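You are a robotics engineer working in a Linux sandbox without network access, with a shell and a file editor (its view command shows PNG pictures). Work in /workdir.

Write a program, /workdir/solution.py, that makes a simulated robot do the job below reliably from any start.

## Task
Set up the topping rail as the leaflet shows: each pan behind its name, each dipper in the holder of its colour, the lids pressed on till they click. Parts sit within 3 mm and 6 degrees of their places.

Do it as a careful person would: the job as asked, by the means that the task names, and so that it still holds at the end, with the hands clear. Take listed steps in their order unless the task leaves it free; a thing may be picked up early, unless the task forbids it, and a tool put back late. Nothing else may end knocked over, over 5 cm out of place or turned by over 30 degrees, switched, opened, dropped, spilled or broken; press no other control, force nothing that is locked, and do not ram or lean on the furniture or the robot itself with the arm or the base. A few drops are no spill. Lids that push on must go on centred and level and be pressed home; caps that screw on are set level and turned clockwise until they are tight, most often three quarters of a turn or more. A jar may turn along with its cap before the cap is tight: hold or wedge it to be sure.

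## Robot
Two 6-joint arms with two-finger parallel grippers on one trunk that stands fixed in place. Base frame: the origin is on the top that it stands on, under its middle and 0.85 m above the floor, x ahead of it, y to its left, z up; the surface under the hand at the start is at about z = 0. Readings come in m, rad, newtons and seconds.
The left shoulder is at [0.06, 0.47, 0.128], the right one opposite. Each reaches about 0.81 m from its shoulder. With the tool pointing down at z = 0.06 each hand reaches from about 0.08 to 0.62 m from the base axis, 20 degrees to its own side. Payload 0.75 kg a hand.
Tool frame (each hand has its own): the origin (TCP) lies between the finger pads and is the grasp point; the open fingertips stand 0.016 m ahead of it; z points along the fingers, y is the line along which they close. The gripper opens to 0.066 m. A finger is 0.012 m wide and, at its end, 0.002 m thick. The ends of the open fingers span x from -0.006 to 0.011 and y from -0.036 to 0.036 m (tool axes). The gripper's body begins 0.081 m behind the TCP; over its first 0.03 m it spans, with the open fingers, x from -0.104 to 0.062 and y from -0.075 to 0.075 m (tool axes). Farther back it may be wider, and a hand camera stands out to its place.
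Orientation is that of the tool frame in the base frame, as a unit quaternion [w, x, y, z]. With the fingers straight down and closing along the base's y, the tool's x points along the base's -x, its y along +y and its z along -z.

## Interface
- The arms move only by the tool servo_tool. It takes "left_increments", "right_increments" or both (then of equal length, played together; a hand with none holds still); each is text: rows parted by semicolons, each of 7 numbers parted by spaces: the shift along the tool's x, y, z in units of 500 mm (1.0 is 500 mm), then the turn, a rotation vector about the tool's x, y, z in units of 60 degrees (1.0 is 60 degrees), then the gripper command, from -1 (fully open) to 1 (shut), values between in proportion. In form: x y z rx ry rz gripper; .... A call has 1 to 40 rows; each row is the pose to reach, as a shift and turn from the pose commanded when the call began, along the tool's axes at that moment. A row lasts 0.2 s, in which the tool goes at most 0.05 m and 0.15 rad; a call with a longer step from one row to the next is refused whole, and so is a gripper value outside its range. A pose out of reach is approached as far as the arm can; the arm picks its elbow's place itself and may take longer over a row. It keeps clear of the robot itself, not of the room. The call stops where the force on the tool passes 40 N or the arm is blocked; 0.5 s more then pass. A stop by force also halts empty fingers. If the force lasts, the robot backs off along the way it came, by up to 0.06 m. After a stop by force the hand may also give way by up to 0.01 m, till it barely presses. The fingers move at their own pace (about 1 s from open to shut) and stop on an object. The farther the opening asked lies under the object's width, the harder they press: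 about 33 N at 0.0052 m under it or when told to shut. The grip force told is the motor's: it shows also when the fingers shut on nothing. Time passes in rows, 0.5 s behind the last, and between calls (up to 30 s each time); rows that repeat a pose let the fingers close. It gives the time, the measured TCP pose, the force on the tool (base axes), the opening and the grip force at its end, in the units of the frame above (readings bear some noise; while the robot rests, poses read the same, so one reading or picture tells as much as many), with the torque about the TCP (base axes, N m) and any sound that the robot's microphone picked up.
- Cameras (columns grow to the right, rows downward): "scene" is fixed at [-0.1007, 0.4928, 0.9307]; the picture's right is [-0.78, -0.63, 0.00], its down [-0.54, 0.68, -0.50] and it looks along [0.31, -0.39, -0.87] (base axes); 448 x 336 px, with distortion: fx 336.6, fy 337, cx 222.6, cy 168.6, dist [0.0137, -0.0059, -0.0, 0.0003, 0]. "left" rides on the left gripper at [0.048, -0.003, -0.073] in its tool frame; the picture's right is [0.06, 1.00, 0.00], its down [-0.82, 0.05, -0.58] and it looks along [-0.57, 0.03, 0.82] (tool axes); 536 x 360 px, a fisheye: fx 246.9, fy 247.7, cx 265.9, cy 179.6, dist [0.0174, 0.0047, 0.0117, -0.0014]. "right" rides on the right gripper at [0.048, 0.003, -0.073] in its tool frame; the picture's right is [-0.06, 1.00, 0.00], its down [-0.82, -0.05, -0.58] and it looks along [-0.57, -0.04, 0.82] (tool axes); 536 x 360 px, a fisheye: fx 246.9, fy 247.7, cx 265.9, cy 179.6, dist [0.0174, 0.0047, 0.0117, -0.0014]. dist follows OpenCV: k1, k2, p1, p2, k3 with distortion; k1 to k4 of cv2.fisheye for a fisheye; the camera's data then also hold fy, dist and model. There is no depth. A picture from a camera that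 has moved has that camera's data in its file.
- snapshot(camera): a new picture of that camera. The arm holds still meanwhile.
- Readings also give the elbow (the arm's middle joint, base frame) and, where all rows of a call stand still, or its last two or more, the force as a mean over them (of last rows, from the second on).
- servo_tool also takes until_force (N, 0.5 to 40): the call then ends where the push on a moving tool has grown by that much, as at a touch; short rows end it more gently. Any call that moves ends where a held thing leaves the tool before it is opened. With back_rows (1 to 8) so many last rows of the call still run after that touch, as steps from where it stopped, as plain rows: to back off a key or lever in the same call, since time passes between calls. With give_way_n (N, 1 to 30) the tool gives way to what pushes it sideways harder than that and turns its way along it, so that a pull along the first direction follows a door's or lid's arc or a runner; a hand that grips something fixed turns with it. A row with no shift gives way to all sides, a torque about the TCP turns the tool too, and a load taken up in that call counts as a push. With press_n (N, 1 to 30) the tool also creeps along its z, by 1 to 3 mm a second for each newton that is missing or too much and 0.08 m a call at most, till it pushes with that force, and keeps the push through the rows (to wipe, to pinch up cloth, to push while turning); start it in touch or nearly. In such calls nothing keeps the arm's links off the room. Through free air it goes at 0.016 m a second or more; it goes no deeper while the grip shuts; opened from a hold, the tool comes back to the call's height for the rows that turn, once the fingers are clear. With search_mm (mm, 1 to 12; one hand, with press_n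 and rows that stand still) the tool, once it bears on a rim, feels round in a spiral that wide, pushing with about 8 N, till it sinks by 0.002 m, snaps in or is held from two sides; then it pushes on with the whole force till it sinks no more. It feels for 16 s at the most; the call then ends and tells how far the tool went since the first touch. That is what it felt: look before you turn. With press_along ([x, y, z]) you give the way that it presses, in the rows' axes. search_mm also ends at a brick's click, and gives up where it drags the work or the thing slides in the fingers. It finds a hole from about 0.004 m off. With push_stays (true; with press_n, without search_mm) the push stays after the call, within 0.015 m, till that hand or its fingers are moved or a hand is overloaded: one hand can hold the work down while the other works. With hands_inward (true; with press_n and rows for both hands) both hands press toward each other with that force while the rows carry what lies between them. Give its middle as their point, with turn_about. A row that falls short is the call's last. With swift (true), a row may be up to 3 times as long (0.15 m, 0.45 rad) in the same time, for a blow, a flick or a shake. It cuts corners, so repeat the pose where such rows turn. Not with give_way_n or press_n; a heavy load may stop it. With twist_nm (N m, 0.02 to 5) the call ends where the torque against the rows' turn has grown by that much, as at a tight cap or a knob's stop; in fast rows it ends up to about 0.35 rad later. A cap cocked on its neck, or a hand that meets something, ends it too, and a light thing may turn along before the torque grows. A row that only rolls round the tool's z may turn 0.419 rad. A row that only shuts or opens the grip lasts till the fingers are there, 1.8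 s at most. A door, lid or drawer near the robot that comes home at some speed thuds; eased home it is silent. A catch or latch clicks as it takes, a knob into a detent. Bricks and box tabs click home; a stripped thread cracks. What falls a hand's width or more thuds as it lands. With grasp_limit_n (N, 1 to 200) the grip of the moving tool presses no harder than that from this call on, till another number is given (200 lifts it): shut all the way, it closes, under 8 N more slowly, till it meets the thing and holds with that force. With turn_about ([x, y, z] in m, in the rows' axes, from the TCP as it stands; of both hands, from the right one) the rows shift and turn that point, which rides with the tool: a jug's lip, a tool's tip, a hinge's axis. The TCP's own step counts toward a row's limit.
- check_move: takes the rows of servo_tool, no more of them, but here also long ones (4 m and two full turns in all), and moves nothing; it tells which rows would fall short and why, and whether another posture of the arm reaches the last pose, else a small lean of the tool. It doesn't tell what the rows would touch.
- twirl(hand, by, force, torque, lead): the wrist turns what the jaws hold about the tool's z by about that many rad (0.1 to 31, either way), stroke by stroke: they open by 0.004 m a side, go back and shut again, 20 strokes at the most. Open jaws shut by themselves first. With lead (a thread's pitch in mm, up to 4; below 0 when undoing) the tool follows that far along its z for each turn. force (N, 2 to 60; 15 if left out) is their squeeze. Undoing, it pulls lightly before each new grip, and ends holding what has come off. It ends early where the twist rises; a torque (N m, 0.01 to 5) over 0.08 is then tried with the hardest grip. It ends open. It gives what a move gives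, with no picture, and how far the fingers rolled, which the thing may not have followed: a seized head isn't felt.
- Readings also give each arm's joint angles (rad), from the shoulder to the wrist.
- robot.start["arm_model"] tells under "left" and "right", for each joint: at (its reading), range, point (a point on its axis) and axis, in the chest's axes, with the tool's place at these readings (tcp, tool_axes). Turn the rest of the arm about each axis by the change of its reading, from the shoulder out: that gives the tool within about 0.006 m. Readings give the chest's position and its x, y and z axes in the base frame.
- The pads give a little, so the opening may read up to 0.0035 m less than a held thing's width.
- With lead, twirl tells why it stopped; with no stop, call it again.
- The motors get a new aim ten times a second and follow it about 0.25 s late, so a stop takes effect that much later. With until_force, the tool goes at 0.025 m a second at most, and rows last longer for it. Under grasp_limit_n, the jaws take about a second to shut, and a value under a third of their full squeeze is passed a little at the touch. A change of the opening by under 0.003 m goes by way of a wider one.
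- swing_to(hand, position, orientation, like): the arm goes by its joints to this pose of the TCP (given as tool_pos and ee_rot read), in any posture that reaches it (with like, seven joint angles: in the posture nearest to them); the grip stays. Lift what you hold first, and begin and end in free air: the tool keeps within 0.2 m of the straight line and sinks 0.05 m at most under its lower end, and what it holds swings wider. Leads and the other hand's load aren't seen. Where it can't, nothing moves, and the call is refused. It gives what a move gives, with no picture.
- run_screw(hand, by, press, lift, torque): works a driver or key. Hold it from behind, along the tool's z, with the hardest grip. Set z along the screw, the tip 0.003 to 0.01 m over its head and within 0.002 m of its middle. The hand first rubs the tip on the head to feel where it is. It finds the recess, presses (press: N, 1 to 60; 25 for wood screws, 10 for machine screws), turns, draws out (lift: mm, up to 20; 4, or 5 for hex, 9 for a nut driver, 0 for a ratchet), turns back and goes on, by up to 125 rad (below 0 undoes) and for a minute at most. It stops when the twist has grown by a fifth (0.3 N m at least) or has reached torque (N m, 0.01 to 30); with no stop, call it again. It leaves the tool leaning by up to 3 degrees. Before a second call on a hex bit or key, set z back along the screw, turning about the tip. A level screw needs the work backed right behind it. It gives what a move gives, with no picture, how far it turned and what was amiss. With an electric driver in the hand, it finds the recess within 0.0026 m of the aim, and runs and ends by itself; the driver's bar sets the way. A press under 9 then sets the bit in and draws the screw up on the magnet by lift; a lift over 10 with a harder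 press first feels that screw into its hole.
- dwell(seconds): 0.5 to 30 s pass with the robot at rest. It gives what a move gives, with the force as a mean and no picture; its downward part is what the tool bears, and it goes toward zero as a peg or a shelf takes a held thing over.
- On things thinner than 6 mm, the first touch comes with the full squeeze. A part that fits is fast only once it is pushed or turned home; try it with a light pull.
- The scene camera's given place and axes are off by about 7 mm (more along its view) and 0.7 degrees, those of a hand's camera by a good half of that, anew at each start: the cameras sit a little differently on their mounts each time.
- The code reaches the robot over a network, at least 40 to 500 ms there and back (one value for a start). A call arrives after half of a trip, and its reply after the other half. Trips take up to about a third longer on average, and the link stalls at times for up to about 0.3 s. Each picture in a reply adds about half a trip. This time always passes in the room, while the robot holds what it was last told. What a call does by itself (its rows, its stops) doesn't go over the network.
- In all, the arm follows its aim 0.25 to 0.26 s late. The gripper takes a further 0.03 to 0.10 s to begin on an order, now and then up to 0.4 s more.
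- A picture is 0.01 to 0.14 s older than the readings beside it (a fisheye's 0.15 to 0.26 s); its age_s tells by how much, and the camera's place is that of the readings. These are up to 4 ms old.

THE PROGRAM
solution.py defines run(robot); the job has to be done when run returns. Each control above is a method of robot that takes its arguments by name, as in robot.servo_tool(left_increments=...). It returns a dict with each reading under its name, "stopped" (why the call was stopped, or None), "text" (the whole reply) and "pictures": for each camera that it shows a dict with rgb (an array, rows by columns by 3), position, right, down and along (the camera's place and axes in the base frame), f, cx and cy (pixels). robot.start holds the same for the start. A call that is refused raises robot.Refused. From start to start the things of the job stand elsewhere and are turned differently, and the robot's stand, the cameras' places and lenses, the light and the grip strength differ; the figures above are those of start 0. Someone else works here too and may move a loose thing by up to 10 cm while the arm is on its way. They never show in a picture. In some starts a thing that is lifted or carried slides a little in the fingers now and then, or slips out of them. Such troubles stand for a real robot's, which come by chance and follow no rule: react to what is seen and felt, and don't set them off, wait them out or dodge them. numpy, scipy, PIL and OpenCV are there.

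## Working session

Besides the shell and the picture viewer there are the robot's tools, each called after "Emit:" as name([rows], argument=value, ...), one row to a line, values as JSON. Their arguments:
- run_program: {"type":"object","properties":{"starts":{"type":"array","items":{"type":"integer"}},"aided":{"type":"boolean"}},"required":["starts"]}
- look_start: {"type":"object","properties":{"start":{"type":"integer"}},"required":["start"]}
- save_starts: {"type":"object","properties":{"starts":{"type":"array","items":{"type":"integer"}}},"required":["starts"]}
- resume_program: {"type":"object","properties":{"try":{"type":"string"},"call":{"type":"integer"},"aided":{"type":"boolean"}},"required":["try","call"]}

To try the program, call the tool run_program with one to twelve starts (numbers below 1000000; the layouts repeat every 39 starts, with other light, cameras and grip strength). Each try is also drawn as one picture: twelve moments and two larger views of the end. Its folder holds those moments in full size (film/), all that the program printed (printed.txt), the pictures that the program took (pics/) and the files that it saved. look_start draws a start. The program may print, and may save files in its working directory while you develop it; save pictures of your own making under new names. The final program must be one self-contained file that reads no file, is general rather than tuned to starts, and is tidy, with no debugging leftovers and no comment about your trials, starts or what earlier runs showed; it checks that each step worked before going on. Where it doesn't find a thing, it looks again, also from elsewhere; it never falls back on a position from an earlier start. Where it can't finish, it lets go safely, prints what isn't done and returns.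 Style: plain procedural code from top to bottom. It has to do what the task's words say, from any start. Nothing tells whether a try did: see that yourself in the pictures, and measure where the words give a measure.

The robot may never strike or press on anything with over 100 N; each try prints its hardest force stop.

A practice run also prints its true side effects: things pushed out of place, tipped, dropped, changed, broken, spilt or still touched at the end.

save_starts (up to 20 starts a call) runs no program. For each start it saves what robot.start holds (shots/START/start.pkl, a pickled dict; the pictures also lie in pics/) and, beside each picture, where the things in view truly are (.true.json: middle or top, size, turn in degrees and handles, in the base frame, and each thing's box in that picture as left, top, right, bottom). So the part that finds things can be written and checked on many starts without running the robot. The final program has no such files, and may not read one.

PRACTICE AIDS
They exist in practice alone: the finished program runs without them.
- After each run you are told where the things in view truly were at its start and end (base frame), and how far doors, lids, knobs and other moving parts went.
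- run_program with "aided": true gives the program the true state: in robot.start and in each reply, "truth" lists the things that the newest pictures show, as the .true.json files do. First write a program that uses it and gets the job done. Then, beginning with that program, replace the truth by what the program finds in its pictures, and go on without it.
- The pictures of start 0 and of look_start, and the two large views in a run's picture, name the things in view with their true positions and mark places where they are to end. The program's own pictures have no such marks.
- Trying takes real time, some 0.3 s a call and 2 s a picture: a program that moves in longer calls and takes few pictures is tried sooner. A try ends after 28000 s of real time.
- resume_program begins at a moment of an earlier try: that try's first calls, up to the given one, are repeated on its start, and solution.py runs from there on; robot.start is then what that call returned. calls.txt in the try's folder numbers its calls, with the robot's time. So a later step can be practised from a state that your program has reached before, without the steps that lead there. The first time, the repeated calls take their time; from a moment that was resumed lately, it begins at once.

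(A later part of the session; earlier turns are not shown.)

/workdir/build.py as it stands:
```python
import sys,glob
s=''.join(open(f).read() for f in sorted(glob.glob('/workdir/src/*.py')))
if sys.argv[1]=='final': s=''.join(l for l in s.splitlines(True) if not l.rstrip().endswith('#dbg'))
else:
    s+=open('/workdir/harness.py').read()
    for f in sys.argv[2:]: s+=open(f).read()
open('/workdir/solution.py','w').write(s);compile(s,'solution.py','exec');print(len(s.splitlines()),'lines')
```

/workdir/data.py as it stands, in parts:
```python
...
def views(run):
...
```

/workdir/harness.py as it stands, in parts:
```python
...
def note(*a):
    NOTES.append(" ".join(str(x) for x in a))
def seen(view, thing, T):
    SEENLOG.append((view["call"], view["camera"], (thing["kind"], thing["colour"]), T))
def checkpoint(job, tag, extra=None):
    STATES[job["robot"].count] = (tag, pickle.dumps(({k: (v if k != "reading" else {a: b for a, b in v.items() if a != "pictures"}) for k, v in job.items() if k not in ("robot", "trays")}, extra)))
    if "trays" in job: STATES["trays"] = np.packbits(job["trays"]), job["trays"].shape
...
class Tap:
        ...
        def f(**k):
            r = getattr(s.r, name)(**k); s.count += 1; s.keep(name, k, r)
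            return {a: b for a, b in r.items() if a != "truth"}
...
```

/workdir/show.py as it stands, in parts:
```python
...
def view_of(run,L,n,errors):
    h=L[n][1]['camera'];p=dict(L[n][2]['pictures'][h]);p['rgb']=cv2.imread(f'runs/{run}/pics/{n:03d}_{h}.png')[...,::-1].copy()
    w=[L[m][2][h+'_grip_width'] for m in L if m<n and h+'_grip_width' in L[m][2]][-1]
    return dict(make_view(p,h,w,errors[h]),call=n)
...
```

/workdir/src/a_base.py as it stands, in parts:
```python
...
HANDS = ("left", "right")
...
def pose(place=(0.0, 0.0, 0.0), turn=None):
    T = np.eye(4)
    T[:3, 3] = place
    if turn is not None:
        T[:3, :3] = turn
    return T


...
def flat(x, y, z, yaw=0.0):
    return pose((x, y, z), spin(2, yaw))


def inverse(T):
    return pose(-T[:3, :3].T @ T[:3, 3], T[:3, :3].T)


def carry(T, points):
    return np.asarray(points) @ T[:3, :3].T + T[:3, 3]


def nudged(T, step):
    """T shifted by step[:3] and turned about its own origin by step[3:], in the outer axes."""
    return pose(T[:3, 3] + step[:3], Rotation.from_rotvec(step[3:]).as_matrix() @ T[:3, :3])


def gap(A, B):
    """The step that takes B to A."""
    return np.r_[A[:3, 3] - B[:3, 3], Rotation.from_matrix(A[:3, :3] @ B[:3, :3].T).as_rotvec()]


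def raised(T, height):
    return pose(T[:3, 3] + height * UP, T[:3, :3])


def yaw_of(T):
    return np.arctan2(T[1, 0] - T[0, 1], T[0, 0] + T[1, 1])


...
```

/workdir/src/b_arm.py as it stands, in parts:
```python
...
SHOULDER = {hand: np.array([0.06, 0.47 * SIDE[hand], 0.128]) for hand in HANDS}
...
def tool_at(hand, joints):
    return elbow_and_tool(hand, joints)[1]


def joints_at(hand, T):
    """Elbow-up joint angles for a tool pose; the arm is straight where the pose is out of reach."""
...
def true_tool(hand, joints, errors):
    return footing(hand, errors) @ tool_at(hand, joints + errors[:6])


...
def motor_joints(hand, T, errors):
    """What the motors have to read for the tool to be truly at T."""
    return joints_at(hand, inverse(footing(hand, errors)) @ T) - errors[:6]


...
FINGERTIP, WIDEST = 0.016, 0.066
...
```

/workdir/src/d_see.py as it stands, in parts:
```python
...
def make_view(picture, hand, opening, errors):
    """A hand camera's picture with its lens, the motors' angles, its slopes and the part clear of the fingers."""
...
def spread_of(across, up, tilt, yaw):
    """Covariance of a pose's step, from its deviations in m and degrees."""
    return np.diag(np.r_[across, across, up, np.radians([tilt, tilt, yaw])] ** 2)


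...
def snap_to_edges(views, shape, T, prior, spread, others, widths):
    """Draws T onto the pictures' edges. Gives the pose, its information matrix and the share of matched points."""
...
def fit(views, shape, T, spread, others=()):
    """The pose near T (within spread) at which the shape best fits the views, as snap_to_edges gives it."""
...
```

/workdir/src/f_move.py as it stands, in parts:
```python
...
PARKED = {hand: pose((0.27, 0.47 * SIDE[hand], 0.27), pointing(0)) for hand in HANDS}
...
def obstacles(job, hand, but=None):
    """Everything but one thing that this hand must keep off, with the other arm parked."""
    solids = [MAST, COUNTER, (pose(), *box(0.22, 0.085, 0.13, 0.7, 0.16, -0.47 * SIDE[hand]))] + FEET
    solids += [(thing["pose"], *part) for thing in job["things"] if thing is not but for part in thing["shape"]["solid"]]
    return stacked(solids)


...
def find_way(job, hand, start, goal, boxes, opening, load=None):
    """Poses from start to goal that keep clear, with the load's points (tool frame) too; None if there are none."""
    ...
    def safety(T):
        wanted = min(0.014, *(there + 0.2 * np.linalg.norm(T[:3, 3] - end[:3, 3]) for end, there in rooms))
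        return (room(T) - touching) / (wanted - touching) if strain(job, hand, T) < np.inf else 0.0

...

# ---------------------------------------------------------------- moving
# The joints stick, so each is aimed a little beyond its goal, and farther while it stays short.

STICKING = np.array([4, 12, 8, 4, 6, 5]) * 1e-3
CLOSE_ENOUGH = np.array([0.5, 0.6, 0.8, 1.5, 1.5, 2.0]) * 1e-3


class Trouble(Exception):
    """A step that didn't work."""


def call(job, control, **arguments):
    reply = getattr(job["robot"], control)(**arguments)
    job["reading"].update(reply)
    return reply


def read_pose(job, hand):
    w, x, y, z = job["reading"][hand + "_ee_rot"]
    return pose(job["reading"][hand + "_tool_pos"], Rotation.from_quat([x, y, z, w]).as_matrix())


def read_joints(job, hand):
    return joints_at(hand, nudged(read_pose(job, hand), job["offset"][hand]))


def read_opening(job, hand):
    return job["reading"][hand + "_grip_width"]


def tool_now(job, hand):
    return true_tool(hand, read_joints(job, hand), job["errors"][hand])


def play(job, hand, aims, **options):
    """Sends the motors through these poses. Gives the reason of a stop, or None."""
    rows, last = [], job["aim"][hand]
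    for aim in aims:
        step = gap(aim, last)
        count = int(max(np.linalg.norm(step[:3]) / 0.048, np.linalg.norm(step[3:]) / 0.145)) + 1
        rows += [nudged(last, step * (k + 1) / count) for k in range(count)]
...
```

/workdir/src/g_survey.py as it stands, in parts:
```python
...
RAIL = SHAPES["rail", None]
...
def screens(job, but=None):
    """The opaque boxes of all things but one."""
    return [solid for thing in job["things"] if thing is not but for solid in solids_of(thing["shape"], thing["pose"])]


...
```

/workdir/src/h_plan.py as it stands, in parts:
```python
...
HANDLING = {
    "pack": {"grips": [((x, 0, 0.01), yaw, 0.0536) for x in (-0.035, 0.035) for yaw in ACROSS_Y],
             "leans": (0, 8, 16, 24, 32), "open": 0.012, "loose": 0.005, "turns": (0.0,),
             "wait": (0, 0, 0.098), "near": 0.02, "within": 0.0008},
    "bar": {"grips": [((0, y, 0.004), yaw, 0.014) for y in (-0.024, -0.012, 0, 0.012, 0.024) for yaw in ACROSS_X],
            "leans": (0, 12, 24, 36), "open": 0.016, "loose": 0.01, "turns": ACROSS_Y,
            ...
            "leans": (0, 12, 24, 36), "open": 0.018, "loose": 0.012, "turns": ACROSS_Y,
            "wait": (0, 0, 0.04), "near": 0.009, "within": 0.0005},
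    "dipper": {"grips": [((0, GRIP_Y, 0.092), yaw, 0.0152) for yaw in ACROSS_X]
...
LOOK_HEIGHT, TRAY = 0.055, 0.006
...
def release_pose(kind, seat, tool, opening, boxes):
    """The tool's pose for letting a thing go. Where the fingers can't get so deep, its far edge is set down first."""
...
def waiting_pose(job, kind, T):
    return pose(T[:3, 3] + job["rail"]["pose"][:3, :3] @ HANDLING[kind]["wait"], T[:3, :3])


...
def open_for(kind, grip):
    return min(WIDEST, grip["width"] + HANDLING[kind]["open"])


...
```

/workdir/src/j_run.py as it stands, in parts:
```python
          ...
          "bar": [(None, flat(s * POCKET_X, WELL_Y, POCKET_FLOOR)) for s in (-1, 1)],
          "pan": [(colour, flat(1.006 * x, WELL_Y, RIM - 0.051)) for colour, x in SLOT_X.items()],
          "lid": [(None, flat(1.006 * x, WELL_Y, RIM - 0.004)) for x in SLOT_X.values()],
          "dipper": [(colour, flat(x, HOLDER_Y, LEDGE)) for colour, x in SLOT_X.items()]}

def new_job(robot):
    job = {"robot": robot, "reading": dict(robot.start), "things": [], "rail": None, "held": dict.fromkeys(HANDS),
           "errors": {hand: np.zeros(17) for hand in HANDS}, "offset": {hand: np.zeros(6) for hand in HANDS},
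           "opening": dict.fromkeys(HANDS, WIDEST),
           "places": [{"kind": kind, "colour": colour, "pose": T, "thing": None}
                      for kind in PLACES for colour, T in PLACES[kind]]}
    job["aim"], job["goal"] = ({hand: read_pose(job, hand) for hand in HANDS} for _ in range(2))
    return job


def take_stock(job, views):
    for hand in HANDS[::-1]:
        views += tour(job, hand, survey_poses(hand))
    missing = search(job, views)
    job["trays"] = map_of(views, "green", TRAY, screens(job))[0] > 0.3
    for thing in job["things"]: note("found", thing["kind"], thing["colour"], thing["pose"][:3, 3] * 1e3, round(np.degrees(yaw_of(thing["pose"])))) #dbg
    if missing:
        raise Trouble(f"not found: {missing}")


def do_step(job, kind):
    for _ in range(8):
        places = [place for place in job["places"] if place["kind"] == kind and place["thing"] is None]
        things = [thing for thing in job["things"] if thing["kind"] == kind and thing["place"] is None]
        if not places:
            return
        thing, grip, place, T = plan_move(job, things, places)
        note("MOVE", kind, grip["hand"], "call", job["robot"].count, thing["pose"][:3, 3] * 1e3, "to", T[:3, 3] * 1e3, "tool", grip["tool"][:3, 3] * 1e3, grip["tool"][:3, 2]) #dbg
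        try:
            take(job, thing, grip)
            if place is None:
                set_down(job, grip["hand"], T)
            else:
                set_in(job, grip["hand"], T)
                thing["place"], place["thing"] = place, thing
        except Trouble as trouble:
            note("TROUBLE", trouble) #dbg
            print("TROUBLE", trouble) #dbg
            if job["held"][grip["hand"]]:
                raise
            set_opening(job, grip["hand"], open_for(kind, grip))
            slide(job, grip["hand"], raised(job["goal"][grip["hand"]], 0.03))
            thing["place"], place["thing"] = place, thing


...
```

View /workdir/runs/011_start4/film.png

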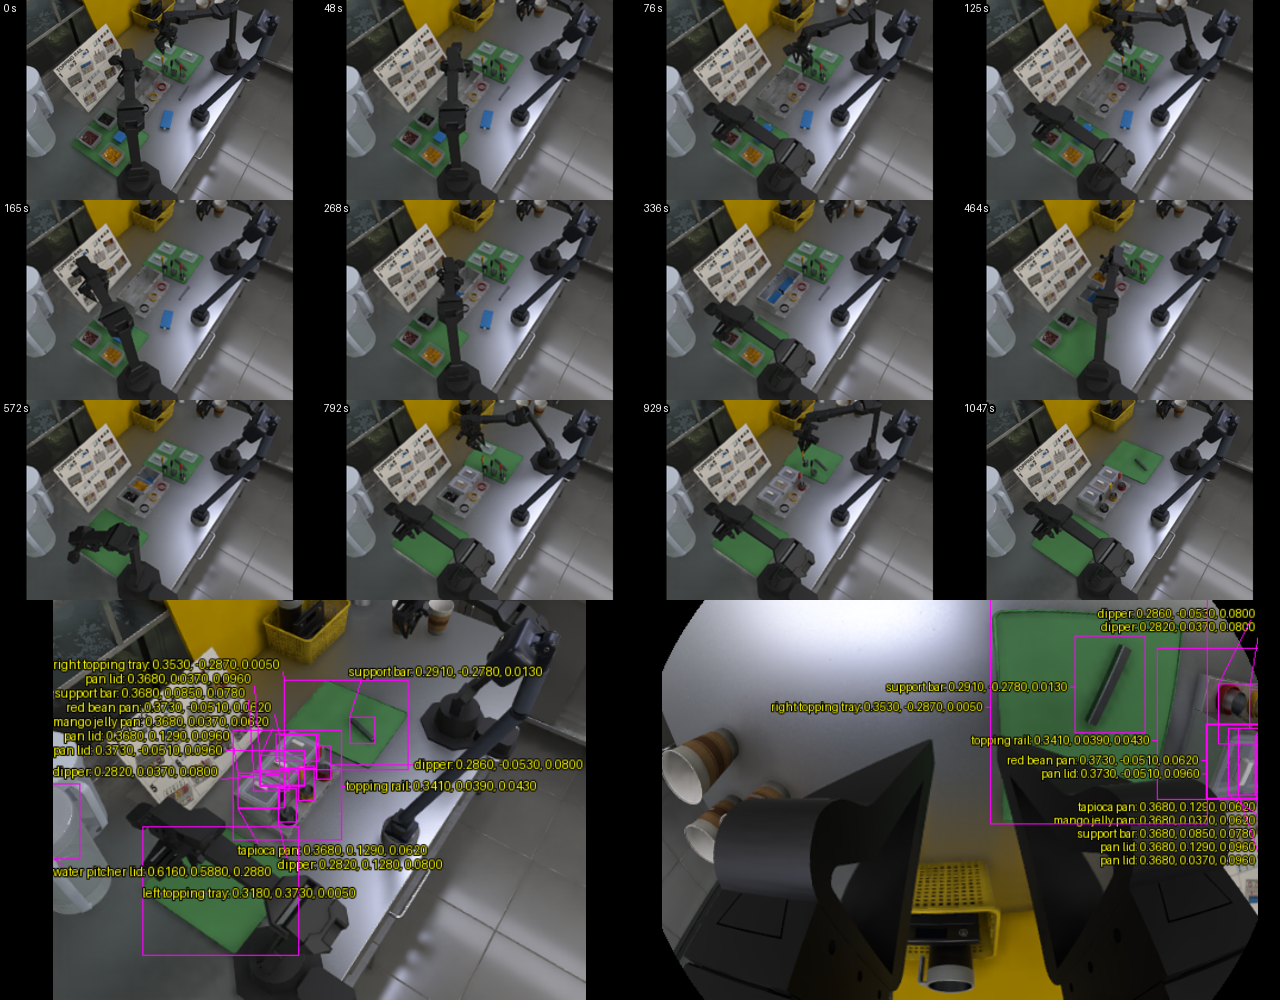

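```bash
cd /workdir; cp -r src src_v1; python3 - <<'E'
s=open('src/f_move.py').read()
i=s.index('# ---------------------------------------------------------------- moving')
s=s[:i]+'''# ---------------------------------------------------------------- moving
# The joints sag and stick. So each is aimed beyond its goal: by its sag, by its friction in the direction in which
# it last went (its heading), and by a trim that is learnt anew at each place of work.

LOADS = {"pack": 0.7, "bar": 0.4, "pan": 1.0, "lid": 0.2, "dipper": 0.25}
HOP, LEAST_HOP = 0.016, np.array([5, 14, 12, 7, 10, 8]) * 1e-3
EASING = (1, 1, 0.7, 0.45, 0.27, 0.14, 0.05, 0, 0)


class Trouble(Exception):
    """A step that didn't work."""


def call(job, control, **arguments):
    reply = getattr(job["robot"], control)(**arguments)
    job["reading"].update(reply)
    job["heard"] += str(reply.get("heard", ""))
    note("heard", job["robot"].count, reply["heard"]) if "heard" in reply else None #dbg
    return reply


def read_pose(job, hand):
    w, x, y, z = job["reading"][hand + "_ee_rot"]
    return pose(job["reading"][hand + "_tool_pos"], Rotation.from_quat([x, y, z, w]).as_matrix())


def read_joints(job, hand):
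    return joints_at(hand, nudged(read_pose(job, hand), job["offset"][hand]))


def read_opening(job, hand):
    return job["reading"][hand + "_grip_width"]


def tool_now(job, hand):
    return true_tool(hand, read_joints(job, hand), job["errors"][hand])


def start_afresh(job, hand):
    """Takes the arm's readings as what it was last told."""
    job["aim"][hand], job["goal"][hand] = read_pose(job, hand), tool_now(job, hand)
    job["joints"][hand], job["heading"][hand] = read_joints(job, hand), np.zeros(6)


def play(job, hand, aims):
    """Sends the motors through these poses."""
    rows, last = [], job["aim"][hand]
    for aim in aims:
        step = gap(aim, last)
        count = int(max(np.linalg.norm(step[:3]) / 0.048, np.linalg.norm(step[3:]) / 0.145)) + 1
        rows += [nudged(last, step * (k + 1) / count) for k in range(count)]
        last = aim
    grip = np.clip(1 - 2 * job["opening"][hand] / WIDEST, -1, 1)
    for first in range(0, len(rows), 20):
        steps = [gap(inverse(job["aim"][hand]) @ T, pose()) for T in rows[first:first + 20]]
        text = ";".join(" ".join(f"{v:.5f}" for v in (*s[:3] / 0.5, *np.degrees(s[3:]) / 60, grip)) for s in steps)
        stopped = call(job, "servo_tool", **{hand + "_increments": text})["stopped"]
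        job["aim"][hand] = rows[first:first + 20][-1]
        if stopped:
            note("STOP", job["robot"].count, hand, job["reading"]["text"][:600]) #dbg
            start_afresh(job, hand)
            raise Trouble(f"the {hand} arm was stopped ({stopped})")


def lead(job, hand, joints):
    load = LOADS[job["held"][hand]["kind"]] if job["held"][hand] else 0.0
    reach = np.linalg.norm((carry(tool_at(hand, joints), [0, 0, -0.12]) - SHOULDER[hand])[:2])
    sag = np.array([0, 0.01 - (0.035 + 0.018 * load) * reach, -0.002 - 0.008 * load, 0, 0, 0])
    friction = np.array([0.003, 0.004 + 0.014 * reach + 0.003 * load, 0.006 + 0.002 * load, 0.003, 0.004, 0.004])
    return sag + job["heading"][hand] * friction + job["trim"][hand]


def drive(job, hand, rows, goal):
    """Takes the joints through these rows of angles, which end with the tool at goal."""
    aims = []
    for joints in rows:
        job["heading"][hand] = np.clip(job["heading"][hand] + (joints - job["joints"][hand]) / 0.0015, -1, 1)
        job["joints"][hand] = joints
        aims.append(tool_at(hand, joints + lead(job, hand, joints)))
    job["goal"][hand] = goal
    play(job, hand, aims)


def follow(job, hand, way):
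    drive(job, hand, [motor_joints(hand, T, job["errors"][hand]) for T in way], way[-1])


def size_of(step):
    return max(np.linalg.norm(step[:3]), 0.12 * np.linalg.norm(step[3:]))


def eased(start, goal):
    """Poses on the straight line to goal, ever closer together."""
    step = gap(start, goal)
    count = int(np.sqrt(size_of(step) / 0.00045)) + 1
    return [nudged(goal, step * (k / count) ** 2) for k in range(count - 1, 0, -1)] + [goal, goal]


def slide(job, hand, goal):
    follow(job, hand, eased(job["goal"][hand], goal))


def miss_of(T, goal):
    """How far a pose is from goal, with less regard to its height."""
    step = gap(goal, T)
    return max(np.linalg.norm(step[:2]), 0.4 * abs(step[2]), 0.08 * np.linalg.norm(step[3:]))


def settle(job, hand, goal, within, tries=6):
    """Comes down onto goal, each time from the same side and with a better trim, until the tool is there."""
    joints, above = (motor_joints(hand, T, job["errors"][hand]) for T in (goal, raised(goal, HOP)))
    hop = job["side"][hand] * np.maximum(job["side"][hand] * (above - joints), LEAST_HOP)
    for attempt in range(tries):
        step = gap(job["goal"][hand], raised(goal, HOP))
        count = int(size_of(step) / 0.017)
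        way = [nudged(raised(goal, HOP), step * k / (count + 1)) for k in range(count, 0, -1)]
        rows = [motor_joints(hand, T, job["errors"][hand]) for T in way]
        drive(job, hand, rows + [joints + share * hop for share in EASING], goal)
        note("  settle", job["robot"].count, gap(goal, tool_now(job, hand)) * 1e3, (joints - read_joints(job, hand)) * 1e3) #dbg
        correction = np.clip(joints - read_joints(job, hand), -0.015, 0.015)
        if miss_of(tool_now(job, hand), goal) < within:
            return
        job["trim"][hand] = np.clip(job["trim"][hand] + (0.6 if attempt else 0.9) * correction, -0.03, 0.03)
    if miss_of(tool_now(job, hand), goal) > 0.004:
        raise Trouble(f"the {hand} hand doesn't get to its goal")


def set_opening(job, hand, opening):
    job["opening"][hand] = opening
    play(job, hand, [job["aim"][hand]] * 2)


def go(job, hand, goal):
    """Takes a hand to a pose round whatever is in the way, after parking the other one."""
    other = HANDS[hand == "left"]
    if goal is not PARKED[hand] and job["goal"][other] is not PARKED[other]:
        go(job, other, PARKED[other])
    held = job["held"][hand]
    load = carry(held["in_hand"], held["shape"]["hull"]) if held else None
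    way = find_way(job, hand, job["goal"][hand], goal, obstacles(job, hand, held), read_opening(job, hand), load)
    if way is None:
        raise Trouble(f"no free way for the {hand} hand")
    joints, above = (motor_joints(hand, T, job["errors"][hand]) for T in (goal, raised(goal, 0.001)))
    job["side"][hand], job["trim"][hand] = np.where(above < joints, -1, 1), np.zeros(6)
    last = gap(([job["goal"][hand]] + way)[-2], goal)
    follow(job, hand, way[:-1] + [nudged(goal, share * last) for share in (0.4, 0.12)] + [goal, goal])
    note("  went", job["robot"].count, gap(goal, tool_now(job, hand)) * 1e3) if held else None #dbg


def look(job, hand):
    picture = call(job, "snapshot", camera=hand)["pictures"][hand]
    view = make_view(picture, hand, read_opening(job, hand), job["errors"][hand])
    offset = gap(tool_at(hand, view["joints"]), read_pose(job, hand))
    job["offset"][hand] = 0.7 * job["offset"][hand] + 0.3 * offset
    view["call"] = job["robot"].count #dbg
    return view
'''
s=s.replace("wanted = min(0.014, *(","wanted = min(0.018, *(")
open('src/f_move.py','w').write(s)

s=open('src/h_plan.py').read()
s=s.replace('"wait": (0, 0, 0.04), "near": 0.009, "within": 0.0005}','"wait": (0, 0, 0.05), "near": 0.012, "within": 0.0006}')
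open('src/h_plan.py','w').write(s)

open('src/i_work.py','w').write('''

# ---------------------------------------------------------------- measuring

SEEN, OVER = 0.55, 0.028


def tool_in(job, view):
    return true_tool(view["hand"], view["joints"], job["errors"][view["hand"]])


def locate(job, thing, views, guess, spread):
    """Fits a thing's pose to the views, near a guess. Tells whether they show it there."""
    T, _, share = fit(views, thing["shape"], guess, spread, screens(job, thing))
    note("locate", thing["kind"], views[-1]["call"], "%.2f" % share, gap(T, guess) * 1e3, T[:3, 3] * 1e3) #dbg
    seen(views[-1], thing, T) #dbg
    if share > SEEN:
        thing["pose"] = T
    return share > SEEN


def check_hold(job, view, margin):
    """Measures how the hand holds its thing. What was known stays unless the new pose fits better by margin."""
    hand, tool = view["hand"], tool_in(job, view)
    thing = job["held"][hand]
    known, others = tool @ thing["in_hand"], screens(job, thing)
    arm = known[:3, 3] - carry(tool, [0, 0, FINGERTIP - 0.004])
    J = np.block([[tool[:3, :3], np.cross(tool[:3, :3].T, arm).T], [np.zeros((3, 3)), tool[:3, :3]]])
    spread = J @ np.diag([0.002, 0.0007, 0.002, 0.03, 0.05, 0.02]) ** 2 @ J.T
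    before = snap_to_edges([view], thing["shape"], known, known, 0.005 * spread, others, (1.0, 1.0))[2]
    T, _, share = fit([view], thing["shape"], known, spread, others)
    note("hold", thing["kind"], view["call"], "%.2f %.2f" % (before, share), gap(inverse(tool) @ T, thing["in_hand"]) * 1e3) #dbg
    seen(view, thing, T) #dbg
    if read_opening(job, hand) < thing["width"] - 0.006 or max(share, before) < SEEN - margin:
        raise Trouble(f"the {thing['kind']} isn't in the hand as it should be")
    thing["pose"] = T if share > before + margin else known
    thing["in_hand"] = inverse(tool) @ thing["pose"]


def move_rail(job, T):
    change = T @ inverse(job["rail"]["pose"])
    for thing in job["things"]:
        if thing is job["rail"] or thing["place"]:
            thing["pose"] = change @ thing["pose"]


def check_rail(job, view):
    """Takes the rail's pose from this view, so that the camera's own errors drop out."""
    known = job["rail"]["pose"]
    level = flat(*known[:2, 3], 0, yaw_of(known))
    T, _, share = fit([view], RAIL, level, spread_of(0.002, 0.0007, 0.15, 0.6), screens(job, job["rail"]))
    note("rail", view["call"], "%.2f" % share, gap(T, level) * 1e3) #dbg
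    seen(view, job["rail"], T) #dbg
    if share < 0.45:
        raise Trouble("the rail isn't where it was")
    move_rail(job, T)


def on_rail(job, thing):
    return inverse(job["rail"]["pose"]) @ thing["pose"]


# ---------------------------------------------------------------- taking and setting down

def take(job, thing, grip):
    hand, tool, known = grip["hand"], grip["tool"], thing["pose"]
    checkpoint(job, "take") #dbg
    go(job, hand, raised(known @ tool, LOOK_HEIGHT))
    set_opening(job, hand, open_for(thing["kind"], grip))
    for attempt in range(5):
        view = look(job, hand)
        if not locate(job, thing, [view], known, spread_of(0.003, 0.0006, 1 if thing["kind"] == "pack" else 0.4, 3)):
            raise Trouble(f"the {thing['kind']} isn't where it was")
        if miss_of(tool_in(job, view), raised(thing["pose"] @ tool, OVER)) < 0.0015:
            break
        settle(job, hand, raised(thing["pose"] @ tool, OVER), 0.001)
    slide(job, hand, thing["pose"] @ tool)
    note("  down", gap(job["goal"][hand], tool_now(job, hand)) * 1e3) #dbg
    if miss_of(tool_now(job, hand), job["goal"][hand]) > 0.003:
        raise Trouble(f"the fingers didn't get round the {thing['kind']}")
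    set_opening(job, hand, 0.0)
    thing["width"], thing["in_hand"] = grip["width"], inverse(tool_now(job, hand)) @ thing["pose"]
    thing["in_hand"][1, 3] = inverse(tool)[1, 3]
    note("shut", read_opening(job, hand), job["reading"][hand + "_finger_force"]) #dbg
    if abs(read_opening(job, hand) - grip["width"] + 0.001) > 0.004:
        raise Trouble(f"the fingers missed the {thing['kind']}")
    job["held"][hand] = thing
    slide(job, hand, raised(job["goal"][hand], LOOK_HEIGHT))
    check_hold(job, look(job, hand), 0.0)


def let_go(job, hand, height):
    thing = job["held"][hand]
    job["held"][hand] = None
    set_opening(job, hand, thing["width"] + HANDLING[thing["kind"]]["loose"])
    slide(job, hand, raised(job["goal"][hand], height))


def set_down(job, hand, spot):
    """Sets the held thing on the counter."""
    thing = job["held"][hand]
    go(job, hand, raised(spot @ inverse(thing["in_hand"]), LOOK_HEIGHT))
    check_hold(job, look(job, hand), 0.03)
    settle(job, hand, raised(spot @ inverse(thing["in_hand"]), 0.012), 0.001)
    slide(job, hand, raised(spot @ inverse(thing["in_hand"]), -0.0005))
    let_go(job, hand, LOOK_HEIGHT)
    thing["pose"] = spot


def tool_for(job, hand, seat):
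    """The tool's pose for letting the held thing go at a seat (given in the rail's frame)."""
    thing = job["held"][hand]
    return release_pose(thing["kind"], job["rail"]["pose"] @ seat, inverse(thing["in_hand"]),
                        thing["width"] + HANDLING[thing["kind"]]["loose"], obstacles(dict(job, things=[job["rail"]]), hand))


def line_up(job, hand, seat):
    """Brings the held thing just over its seat."""
    kind = job["held"][hand]["kind"]
    near, within = HANDLING[kind]["near"], HANDLING[kind]["within"]
    go(job, hand, waiting_pose(job, kind, tool_for(job, hand, seat)))
    for attempt in range(7):
        view = look(job, hand)
        check_hold(job, view, 0.0 if attempt < 2 else 0.1)
        check_rail(job, view)
        T = tool_for(job, hand, seat)
        note("line up", attempt, gap(raised(T, near), tool_in(job, view)) * 1e3) #dbg
        if miss_of(tool_in(job, view), raised(T, near)) < 1.5 * within:
            return
        if attempt == 0:
            settle(job, hand, waiting_pose(job, kind, T), 0.001)
        else:
            settle(job, hand, raised(T, near), within)


def press_lid(job, hand):
    job["heard"] = ""
    for _ in range(7):
        slide(job, hand, raised(job["goal"][hand], -0.004))
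        note("press", tool_now(job, hand)[:3, 3] * 1e3, job["reading"][hand + "_force"], job["heard"]) #dbg
        if "snap" in job["heard"]:
            return True
    return False


def set_in(job, hand, seat):
    """Sets the held thing into a seat on the rail."""
    thing = job["held"][hand]
    kind = thing["kind"]
    checkpoint(job, "set_in", seat) #dbg
    line_up(job, hand, seat)
    T = tool_for(job, hand, seat)
    checkpoint(job, "lined", seat) #dbg
    slide(job, hand, T)
    note("  down", gap(T, tool_now(job, hand)) * 1e3, job["reading"][hand + "_force"]) #dbg
    if kind == "lid":
        press_lid(job, hand)
        slide(job, hand, T)
    look(job, hand) #dbg
    let_go(job, hand, max(LOOK_HEIGHT, HANDLING[kind]["wait"][2] - 0.02))
    view = look(job, hand)
    check_rail(job, view)
    thing["pose"] = job["rail"]["pose"] @ seat
    locate(job, thing, [view], thing["pose"], spread_of(0.002, 0.003, 2, 2))
    note("RESULT", kind, gap(on_rail(job, thing), seat) * 1e3) #dbg
''')
s=open('src/j_run.py').read()
s=s.replace('RIM - 0.051','0.0355').replace('RIM - 0.004','0.082').replace('1.006','1.008')
i=s.index('def new_job');j=s.index('def take_stock')
s=s[:i]+'''def new_job(robot):
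    job = {"robot": robot, "reading": dict(robot.start), "heard": "", "things": [], "rail": None,
           "held": dict.fromkeys(HANDS), "opening": dict.fromkeys(HANDS, WIDEST),
           "errors": {hand: np.zeros(17) for hand in HANDS},
           "places": [{"kind": kind, "colour": colour, "pose": T, "thing": None}
                      for kind in PLACES for colour, T in PLACES[kind]]}
    for name in ("offset", "trim", "side", "heading", "joints", "aim", "goal"):
        job[name] = dict.fromkeys(HANDS, np.zeros(6))
    for hand in HANDS:
        start_afresh(job, hand)
    return job


'''+s[j:]
s=s.replace('''            if job["held"][grip["hand"]]:
                raise
            set_opening(job, grip["hand"], open_for(kind, grip))
            slide(job, grip["hand"], raised(job["goal"][grip["hand"]], 0.03))
            thing["place"], place["thing"] = place, thing
''','''            look(job, grip["hand"]) #dbg
            if job["held"][grip["hand"]]:
                raise
            set_opening(job, grip["hand"], open_for(kind, grip))
            slide(job, grip["hand"], raised(job["goal"][grip["hand"]], 0.03))
            raise
''')
open('src/j_run.py','w').write(s)
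s=open('show.py').read()
s=s.replace("p['rgb']=cv2.imread(f'runs/{run}/pics/{n:03d}_{h}.png')[...,::-1].copy()","F=sorted([f for f in glob.glob(f'runs/{run}/pics/*.png') if '/000_' not in f],key=lambda f:int(f.split('/')[-1].split('_')[0]));N=[m for m in L if L[m][0]=='snapshot'];p['rgb']=cv2.imread(F[N.index(n)-len(N)])[...,::-1].copy()")
open('show.py','w').write(s)
E
python3 build.py dev; export OMP_NUM_THREADS=1 OPENBLAS_NUM_THREADS=1; grep -n "bar" runs/011_start4/notes.txt | grep -v cand | cut -c1-150 | head -30
```

```text
1470 lines
95:found bar None [ 155.1 -102.     0.7] -178
96:found bar None [ 287.6 -278.7    6. ] -110
204:plan bar [0.1 0.1 inf 0.1]
205:MOVE bar left call 175 [ 155.1 -102.     0.7] to [-45.   27.3  71. ] tool [ -0.  -12.9  21.4] [ 0.   0.2 -1. ]
206:locate bar 181 0.91 [ 0.3  0.1 -0.6  3.8 -0.1 -3.6] [ 155.4 -101.9    0.1]
208:locate bar 183 0.93 [ 0.  -0.1 -0.4  2.2 -0.4  1.6] [ 155.4 -102.    -0.3]
215:locate bar 191 0.85 [  0.3  -1.1  -0.5 -19.5  -0.6   6.5] [155.  -98.7  52.5]
216:locate bar 194 0.80 [-0.1 -0.1 -0.4 -0.5 -0.  -0.1] [364.4  84.4 102.7]
226:locate bar 202 0.75 [ 1.   0.1 -0.1 -0.3  8.2  3.1] [365.5  84.7  86.8]
233:locate bar 207 0.75 [ 0.4  0.  -0.3 -0.4 -4.8 -0.1] [365.3  84.9  88. ]
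241:locate bar 213 0.77 [ 0.4 -0.1 -0.5  0.1 -8.7 -0.3] [365.3  85.   87.2]
249:locate bar 219 0.78 [ 0.4  0.  -0.6  0.2 -9.5  1.1] [364.1  86.1  85.1]
257:locate bar 225 0.78 [ 0.1 -0.  -0.2  0.4 -1.8  1.2] [364.4  85.   87. ]
273:locate bar 238 0.77 [-0.1 -0.4  2.9  1.8 44.3 -8.5] [364.6  84.3  74.6]
274:RESULT bar [  0.4  -0.1   2.9 -44.2   3.   -8.6]
275:plan bar [0.1]
276:MOVE bar right call 238 [ 287.6 -278.7    6. ] to [45.  27.3 71. ] tool [-0.  12.9 21.4] [ 0.  -0.2 -1. ]
277:locate bar 243 0.74 [ 0.1  0.4 -1.6  1.4  3.8 -9.6] [ 287.7 -278.3    4.4]
280:locate bar 246 0.84 [-0.8  0.8 -7.7 -0.7 -1.7  5.6] [ 286.9 -277.5   -3.3]
```

Emit:
run_program(starts=[4,40,41,42,46,58], aided=true)

```text
start 4: the program ran to its end; ended at 898 s after 400 calls; force stops 1, the hardest at 43 N; side effects: tr lid1 is still touched; picture: runs/014_start4/film.png
truly, at the start (base frame, m): topping rail middle [0.341, 0.039, 0.043], turned -89.0 degrees; tapioca pan middle [0.399, 0.304, 0.033], turned -87.0 degrees; dipper middle [0.29, -0.187, 0.064], turned -87.0 degrees; mango jelly pan middle [0.242, 0.442, 0.033], turned -91.0 degrees; dipper middle [0.352, -0.184, 0.064], turned -87.0 degrees; red bean pan middle [0.397, 0.434, 0.033], turned -88.0 degrees; dipper middle [0.228, -0.19, 0.064], turned -87.0 degrees; ice pack middle [0.284, 0.307, 0.017], turned -89.0 degrees; support bar middle [0.291, -0.278, 0.013], turned -110.0 degrees; ice pack middle [0.142, 0.111, 0.011], turned 112.0 degrees; support bar middle [0.158, -0.101, 0.007], turned 2.0 degrees; pan lid middle [0.438, -0.233, 0.02], turned -87.0 degrees; pan lid middle [0.444, -0.355, 0.02], turned -87.0 degrees; pan lid middle [0.287, -0.371, 0.02], turned -87.0 degrees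; right topping tray middle [0.353, -0.287, 0.005], turned -87.0 degrees; left topping tray middle [0.318, 0.373, 0.005], turned -89.0 degrees
truly, at the end (base frame, m): topping rail middle [0.341, 0.039, 0.043], turned -89.0 degrees; tapioca pan middle [0.368, 0.13, 0.062], turned -89.0 degrees; dipper middle [0.29, -0.187, 0.064], turned -87.0 degrees; mango jelly pan middle [0.369, 0.039, 0.062], turned 91.0 degrees; dipper middle [0.352, -0.184, 0.064], turned -87.0 degrees; red bean pan middle [0.371, -0.051, 0.062], turned -88.0 degrees; dipper middle [0.228, -0.19, 0.064], turned -87.0 degrees; ice pack middle [0.368, 0.101, 0.017], turned -88.0 degrees; support bar middle [0.37, -0.005, 0.078], turned 91.0 degrees; support bar middle [0.368, 0.085, 0.078], turned 92.0 degrees; pan lid middle [0.371, -0.051, 0.096], turned -88.0 degrees; pan lid middle [0.368, 0.13, 0.096], turned -89.0 degrees; pan lid middle [0.369, 0.039, 0.096], turned -89.0 degrees; topping rail leaflet middle [0.636, 0.109, 0.133], turned -87.0 degrees; left topping tray middle [0.318, 0.373, 0.005], turned -89.0 degrees; right topping tray middle [0.353, -0.287, 0.005], turned -87.0 degrees
truly, parts that move: middle bench drawer slides from 0 (shut) to 340 (open) mm: 0 at the start, 0 to 0 on the way, 0 at the end; coffee scale power key slides from 0 (shut) to 2 (open) mm: -0 at the start, -0 to -0 on the way, -0 at the end; coffee scale tare key slides from 0 (shut) to 2 (open) mm: -0 at the start, -0 to -0 on the way, -0 at the end
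TROUBLE the left arm was stopped (stopped in row 3 (left hand): the force on the tool passed its limit at 43 N (the readings are from after the stop); the commanded pose is now the measured one)
solution.py", line 743, in play
    raise Trouble(f"the {hand} arm was stopped ({stopped})")
<run_path>.Trouble: the left arm was stopped (stopped in row 3 (left hand): the force on the tool passed its limit at 43 N (the readings are from after the stop); the commanded pose is now the measured one)

start 40: the program ran to its end; ended at 275 s after 100 calls; force stops 0; side effects: tr ice0 is still touched; picture: runs/014_start40/film.png
truly, at the start (base frame, m): topping rail middle [0.326, 0.023, 0.043], turned 177.0 degrees; tapioca pan middle [0.388, 0.2, 0.033], turned -90.0 degrees; dipper middle [0.276, -0.254, 0.064], turned -88.0 degrees; mango jelly pan middle [0.239, 0.347, 0.033], turned -94.0 degrees; dipper middle [0.338, -0.252, 0.064], turned -88.0 degrees; red bean pan middle [0.394, 0.33, 0.033], turned -91.0 degrees; dipper middle [0.214, -0.257, 0.064], turned -88.0 degrees; ice pack middle [0.273, 0.21, 0.017], turned -92.0 degrees; support bar middle [0.29, -0.335, 0.013], turned 81.0 degrees; ice pack middle [0.115, 0.034, 0.011], turned 72.0 degrees; support bar middle [0.062, -0.278, 0.007], turned 54.0 degrees; pan lid middle [0.438, -0.299, 0.02], turned 74.0 degrees; pan lid middle [0.429, -0.423, 0.02], turned -88.0 degrees; pan lid middle [0.281, -0.431, 0.02], turned -167.0 degrees; right topping tray middle [0.338, -0.355, 0.005], turned -88.0 degrees; topping rail leaflet middle [0.616, 0.038, 0.133], turned -93.0 degrees
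truly, at the end (base frame, m): topping rail middle [0.344, -0.045, 0.043], turned 179.0 degrees; tapioca pan middle [0.388, 0.2, 0.033], turned -90.0 degrees; dipper middle [0.276, -0.254, 0.064], turned -88.0 degrees; mango jelly pan middle [0.239, 0.347, 0.033], turned -94.0 degrees; dipper middle [0.338, -0.252, 0.064], turned -88.0 degrees; red bean pan middle [0.394, 0.33, 0.033], turned -91.0 degrees; dipper middle [0.214, -0.257, 0.064], turned -88.0 degrees; ice pack middle [0.263, -0.004, 0.145], turned 177.0 degrees; support bar middle [0.29, -0.335, 0.013], turned 81.0 degrees; ice pack middle [0.115, 0.034, 0.011], turned 72.0 degrees; support bar middle [0.062, -0.278, 0.007], turned 54.0 degrees; pan lid middle [0.438, -0.299, 0.02], turned 74.0 degrees; pan lid middle [0.429, -0.423, 0.02], turned -88.0 degrees; pan lid middle [0.281, -0.431, 0.02], turned -167.0 degrees; right topping tray middle [0.338, -0.355, 0.005], turned -88.0 degrees; left topping tray middle [0.311, 0.274, 0.005], turned -92.0 degrees
truly, parts that move: pocket scale power key slides from 0 (shut) to 2 (open) mm: -0 at the start, -0 to -0 on the way, -0 at the end; coffee scale tare key slides from 0 (shut) to 2 (open) mm: -0 at the start, -0 to -0 on the way, -0 at the end; pocket scale tare key slides from 0 (shut) to 2 (open) mm: -0 at the start, -0 to -0 on the way, -0 at the end
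TROUBLE the rail isn't where it was
n
    line_up(job, hand, seat)
    ~~~~~~~^^^^^^^^^^^^^^^^^
  File "solution.py", line 1316, in line_up
    check_rail(job, view)
    ~~~~~~~~~~^^^^^^^^^^^
  File "solution.py", line 1246, in check_rail
    raise Trouble("the rail isn't where it was")
<run_path>.Trouble: the rail isn't where it was

start 41: the program ran to its end; ended at 453 s after 197 calls; force stops 0; side effects: none; picture: runs/014_start41/film.png
truly, at the start (base frame, m): topping rail middle [0.35, 0.044, 0.043], turned -90.0 degrees; tapioca pan middle [0.456, 0.28, 0.033], turned -25.0 degrees; dipper middle [0.265, -0.15, 0.064], turned -92.0 degrees; mango jelly pan middle [0.28, 0.415, 0.033], turned -89.0 degrees; dipper middle [0.327, -0.152, 0.064], turned -92.0 degrees; red bean pan middle [0.435, 0.414, 0.033], turned -86.0 degrees; dipper middle [0.203, -0.148, 0.064], turned -92.0 degrees; ice pack middle [0.057, 0.29, 0.011], turned 103.0 degrees; support bar middle [0.576, -0.356, 0.007], turned -45.0 degrees; ice pack middle [0.112, 0.138, 0.011], turned -140.0 degrees; support bar middle [0.23, -0.261, 0.013], turned 95.0 degrees; pan lid middle [0.409, -0.209, 0.02], turned -92.0 degrees; pan lid middle [0.404, -0.33, 0.02], turned -92.0 degrees; pan lid middle [0.246, -0.333, 0.02], turned -92.0 degrees; left topping tray middle [0.358, 0.35, 0.005], turned -87.0 degrees; right topping tray middle [0.319, -0.255, 0.005], turned -92.0 degrees
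truly, at the end (base frame, m): topping rail middle [0.35, 0.044, 0.043], turned -90.0 degrees; tapioca pan middle [0.456, 0.28, 0.033], turned -25.0 degrees; dipper middle [0.265, -0.15, 0.064], turned -92.0 degrees; mango jelly pan middle [0.28, 0.415, 0.033], turned -89.0 degrees; dipper middle [0.327, -0.152, 0.064], turned -92.0 degrees; red bean pan middle [0.435, 0.414, 0.033], turned -86.0 degrees; dipper middle [0.203, -0.148, 0.064], turned -92.0 degrees; ice pack middle [0.377, -0.02, 0.017], turned -89.0 degrees; support bar middle [0.135, -0.049, 0.007], turned 29.0 degrees; ice pack middle [0.378, 0.108, 0.017], turned 90.0 degrees; support bar middle [0.377, -0.001, 0.078], turned -90.0 degrees; pan lid middle [0.409, -0.209, 0.02], turned -92.0 degrees; pan lid middle [0.404, -0.33, 0.02], turned -92.0 degrees; pan lid middle [0.246, -0.333, 0.02], turned -92.0 degrees; middle bench drawer middle [0.061, 0.065, -0.126], slid to 0.0 (shut 0.0, open 0.34); right topping tray middle [0.319, -0.255, 0.005], turned -92.0 degrees
truly, parts that move: middle bench drawer slides from 0 (shut) to 340 (open) mm: 0 at the start, 0 to 0 on the way, 0 at the end; coffee scale power key slides from 0 (shut) to 2 (open) mm: -0 at the start, -0 to -0 on the way, -0 at the end; coffee scale tare key slides from 0 (shut) to 2 (open) mm: -0 at the start, -0 to -0 on the way, -0 at the end; pocket scale tare key slides from 0 (shut) to 2 (open) mm: -0 at the start, -0 to -0 on the way, -0 at the end
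TROUBLE the bar isn't where it was
in run
    do_step(job, kind)
    ~~~~~~~^^^^^^^^^^^
  File "solution.py", line 1400, in do_step
    take(job, thing, grip)
    ~~~~^^^^^^^^^^^^^^^^^^
  File "solution.py", line 1264, in take
    raise Trouble(f"the {thing['kind']} isn't where it was")
<run_path>.Trouble: the bar isn't where it was

start 42: the program ran to its end; ended at 236 s after 99 calls; force stops 0; side effects: none; picture: runs/014_start42/film.png
truly, at the start (base frame, m): topping rail middle [0.294, -0.111, 0.043], turned 90.0 degrees; tapioca pan middle [0.36, 0.123, 0.033], turned -95.0 degrees; dipper middle [0.237, -0.359, 0.064], turned -89.0 degrees; mango jelly pan middle [0.224, 0.281, 0.033], turned -99.0 degrees; dipper middle [0.299, -0.358, 0.064], turned -89.0 degrees; red bean pan middle [0.376, 0.252, 0.033], turned -96.0 degrees; dipper middle [0.175, -0.361, 0.064], turned -89.0 degrees; ice pack middle [0.247, 0.142, 0.017], turned -97.0 degrees; support bar middle [0.226, -0.418, 0.013], turned -89.0 degrees; ice pack middle [0.045, -0.152, 0.011], turned -56.0 degrees; support bar middle [0.227, -0.46, 0.013], turned -89.0 degrees; pan lid middle [0.384, -0.409, 0.02], turned -89.0 degrees; pan lid middle [0.387, -0.531, 0.02], turned -89.0 degrees; pan lid middle [0.229, -0.543, 0.02], turned -89.0 degrees; water pitcher lid middle [0.566, 0.438, 0.288], turned -111.0 degrees; water pitcher middle [0.549, 0.444, 0.15], turned -111.0 degrees
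truly, at the end (base frame, m): topping rail middle [0.294, -0.111, 0.043], turned 90.0 degrees; tapioca pan middle [0.36, 0.123, 0.033], turned -95.0 degrees; dipper middle [0.237, -0.359, 0.064], turned -89.0 degrees; mango jelly pan middle [0.224, 0.281, 0.033], turned -99.0 degrees; dipper middle [0.299, -0.358, 0.064], turned -89.0 degrees; red bean pan middle [0.376, 0.252, 0.033], turned -96.0 degrees; dipper middle [0.175, -0.361, 0.064], turned -89.0 degrees; ice pack middle [0.247, 0.142, 0.017], turned -97.0 degrees; support bar middle [0.226, -0.418, 0.013], turned -89.0 degrees; ice pack middle [0.117, -0.19, 0.011], turned -55.0 degrees; support bar middle [0.227, -0.46, 0.013], turned -89.0 degrees; pan lid middle [0.384, -0.409, 0.02], turned -89.0 degrees; pan lid middle [0.387, -0.531, 0.02], turned -89.0 degrees; pan lid middle [0.229, -0.543, 0.02], turned -89.0 degrees; middle bench drawer middle [0.011, -0.085, -0.126], slid to 0.0 (shut 0.0, open 0.34); water pitcher lid middle [0.566, 0.438, 0.288], turned -111.0 degrees
truly, parts that move: pocket scale tare key slides from 0 (shut) to 2 (open) mm: -0 at the start, -0 to -0 on the way, -0 at the end; pocket scale power key slides from 0 (shut) to 2 (open) mm: -0 at the start, -0 to -0 on the way, -0 at the end; coffee scale tare key slides from 0 (shut) to 2 (open) mm: -0 at the start, -0 to -0 on the way, -0 at the end; middle bench drawer slides from 0 (shut) to 340 (open) mm: 0 at the start, 0 to 0 on the way, 0 at the end
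TROUBLE the fingers didn't get round the pack
b, kind)
    ~~~~~~~^^^^^^^^^^^
  File "solution.py", line 1400, in do_step
    take(job, thing, grip)
    ~~~~^^^^^^^^^^^^^^^^^^
  File "solution.py", line 1271, in take
    raise Trouble(f"the fingers didn't get round the {thing['kind']}")
<run_path>.Trouble: the fingers didn't get round the pack

start 46: the program ran to its end; ended at 690 s after 317 calls; force stops 0; side effects: none; picture: runs/014_start46/film.png
truly, at the start (base frame, m): topping rail middle [0.3, -0.057, 0.043], turned -89.0 degrees; tapioca pan middle [0.447, 0.198, 0.033], turned -81.0 degrees; dipper middle [0.268, -0.257, 0.064], turned -89.0 degrees; mango jelly pan middle [0.276, 0.318, 0.033], turned -85.0 degrees; dipper middle [0.33, -0.256, 0.064], turned -89.0 degrees; red bean pan middle [0.431, 0.327, 0.033], turned -82.0 degrees; dipper middle [0.206, -0.258, 0.064], turned -89.0 degrees; ice pack middle [0.333, 0.189, 0.017], turned -83.0 degrees; support bar middle [0.474, -0.618, 0.007], turned 113.0 degrees; ice pack middle [0.255, 0.179, 0.017], turned -83.0 degrees; support bar middle [0.098, -0.125, 0.007], turned 123.0 degrees; pan lid middle [0.415, -0.307, 0.02], turned -89.0 degrees; pan lid middle [0.429, -0.439, 0.02], turned 101.0 degrees; pan lid middle [0.275, -0.422, 0.02], turned 137.0 degrees; left topping tray middle [0.359, 0.258, 0.005], turned -83.0 degrees; right topping tray middle [0.328, -0.359, 0.005], turned -89.0 degrees
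truly, at the end (base frame, m): topping rail middle [0.3, -0.057, 0.043], turned -89.0 degrees; tapioca pan middle [0.327, 0.034, 0.062], turned 91.0 degrees; dipper middle [0.268, -0.257, 0.064], turned -89.0 degrees; mango jelly pan middle [0.328, -0.057, 0.062], turned 90.0 degrees; dipper middle [0.33, -0.256, 0.064], turned -89.0 degrees; red bean pan middle [0.33, -0.148, 0.062], turned -89.0 degrees; dipper middle [0.206, -0.258, 0.064], turned -89.0 degrees; support bar middle [0.328, -0.011, 0.078], turned 91.0 degrees; support bar middle [0.328, -0.102, 0.078], turned -89.0 degrees; pan lid middle [0.415, -0.307, 0.02], turned -89.0 degrees; pan lid middle [0.429, -0.439, 0.02], turned 101.0 degrees; pan lid middle [0.275, -0.422, 0.02], turned 137.0 degrees; right topping tray middle [0.328, -0.359, 0.005], turned -89.0 degrees; middle bench drawer middle [0.061, -0.035, -0.126], slid to 0.0 (shut 0.0, open 0.34); topping rail leaflet middle [0.661, 0.011, 0.133], turned -86.0 degrees; left topping tray middle [0.359, 0.258, 0.005], turned -83.0 degrees
truly, parts that move: coffee scale power key slides from 0 (shut) to 2 (open) mm: -0 at the start, -0 to -0 on the way, -0 at the end; coffee scale tare key slides from 0 (shut) to 2 (open) mm: -0 at the start, -0 to -0 on the way, -0 at the end; middle bench drawer slides from 0 (shut) to 340 (open) mm: 0 at the start, 0 to 0 on the way, 0 at the end
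TROUBLE the left arm was stopped (stopped in row 4 (left hand): the held thing left the tool; the commanded pose is now the measured one)
 play(job, hand, aims)
    ~~~~^^^^^^^^^^^^^^^^^
  File "solution.py", line 743, in play
    raise Trouble(f"the {hand} arm was stopped ({stopped})")
<run_path>.Trouble: the left arm was stopped (stopped in row 4 (left hand): the held thing left the tool; the commanded pose is now the measured one)

start 58: the program ran to its end; ended at 296 s after 127 calls; force stops 0; side effects: tr ice0 is still touched; picture: runs/014_start58/film.png
truly, at the start (base frame, m): topping rail middle [0.324, 0.013, 0.043], turned 178.0 degrees; tapioca pan middle [0.44, 0.265, 0.033], turned -89.0 degrees; dipper middle [0.271, -0.183, 0.064], turned -102.0 degrees; mango jelly pan middle [0.286, 0.407, 0.033], turned -93.0 degrees; dipper middle [0.331, -0.196, 0.064], turned -102.0 degrees; red bean pan middle [0.441, 0.395, 0.033], turned -90.0 degrees; dipper middle [0.21, -0.171, 0.064], turned -102.0 degrees; ice pack middle [0.325, 0.271, 0.017], turned -91.0 degrees; support bar middle [0.614, -0.222, 0.007], turned 30.0 degrees; ice pack middle [0.072, 0.159, 0.011], turned -77.0 degrees; support bar middle [0.217, -0.271, 0.013], turned 64.0 degrees; pan lid middle [0.402, -0.266, 0.02], turned -102.0 degrees; pan lid middle [0.377, -0.385, 0.02], turned -102.0 degrees; pan lid middle [0.221, -0.36, 0.02], turned -102.0 degrees; right topping tray middle [0.306, -0.296, 0.005], turned -102.0 degrees; left topping tray middle [0.36, 0.336, 0.005], turned -91.0 degrees
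truly, at the end (base frame, m): topping rail middle [0.324, 0.013, 0.043], turned 178.0 degrees; tapioca pan middle [0.44, 0.265, 0.033], turned -89.0 degrees; dipper middle [0.271, -0.183, 0.064], turned -102.0 degrees; mango jelly pan middle [0.286, 0.407, 0.033], turned -93.0 degrees; dipper middle [0.331, -0.196, 0.064], turned -102.0 degrees; red bean pan middle [0.441, 0.395, 0.033], turned -90.0 degrees; dipper middle [0.21, -0.171, 0.064], turned -102.0 degrees; ice pack middle [0.325, 0.269, 0.076], turned -91.0 degrees; support bar middle [0.614, -0.222, 0.007], turned 30.0 degrees; ice pack middle [0.262, -0.013, 0.017], turned 178.0 degrees; support bar middle [0.217, -0.271, 0.013], turned 64.0 degrees; pan lid middle [0.402, -0.266, 0.02], turned -102.0 degrees; pan lid middle [0.377, -0.385, 0.02], turned -102.0 degrees; pan lid middle [0.221, -0.36, 0.02], turned -102.0 degrees; left topping tray middle [0.36, 0.336, 0.005], turned -91.0 degrees; right topping tray middle [0.306, -0.296, 0.005], turned -102.0 degrees
truly, parts that move: middle bench drawer slides from 0 (shut) to 340 (open) mm: 0 at the start, 0 to 0 on the way, 0 at the end; coffee scale tare key slides from 0 (shut) to 2 (open) mm: -0 at the start, -0 to -0 on the way, -0 at the end; coffee scale power key slides from 0 (shut) to 2 (open) mm: -0 at the start, -0 to -0 on the way, -0 at the end
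TROUBLE no free way for the left hand
 1312, in line_up
    go(job, hand, waiting_pose(job, kind, tool_for(job, hand, seat)))
    ~~^^^^^^^^^^^^^^^^^^^^^^^^^^^^^^^^^^^^^^^^^^^^^^^^^^^^^^^^^^^^^^^
  File "solution.py", line 823, in go
    raise Trouble(f"no free way for the {hand} hand")
<run_path>.Trouble: no free way for the left hand
```

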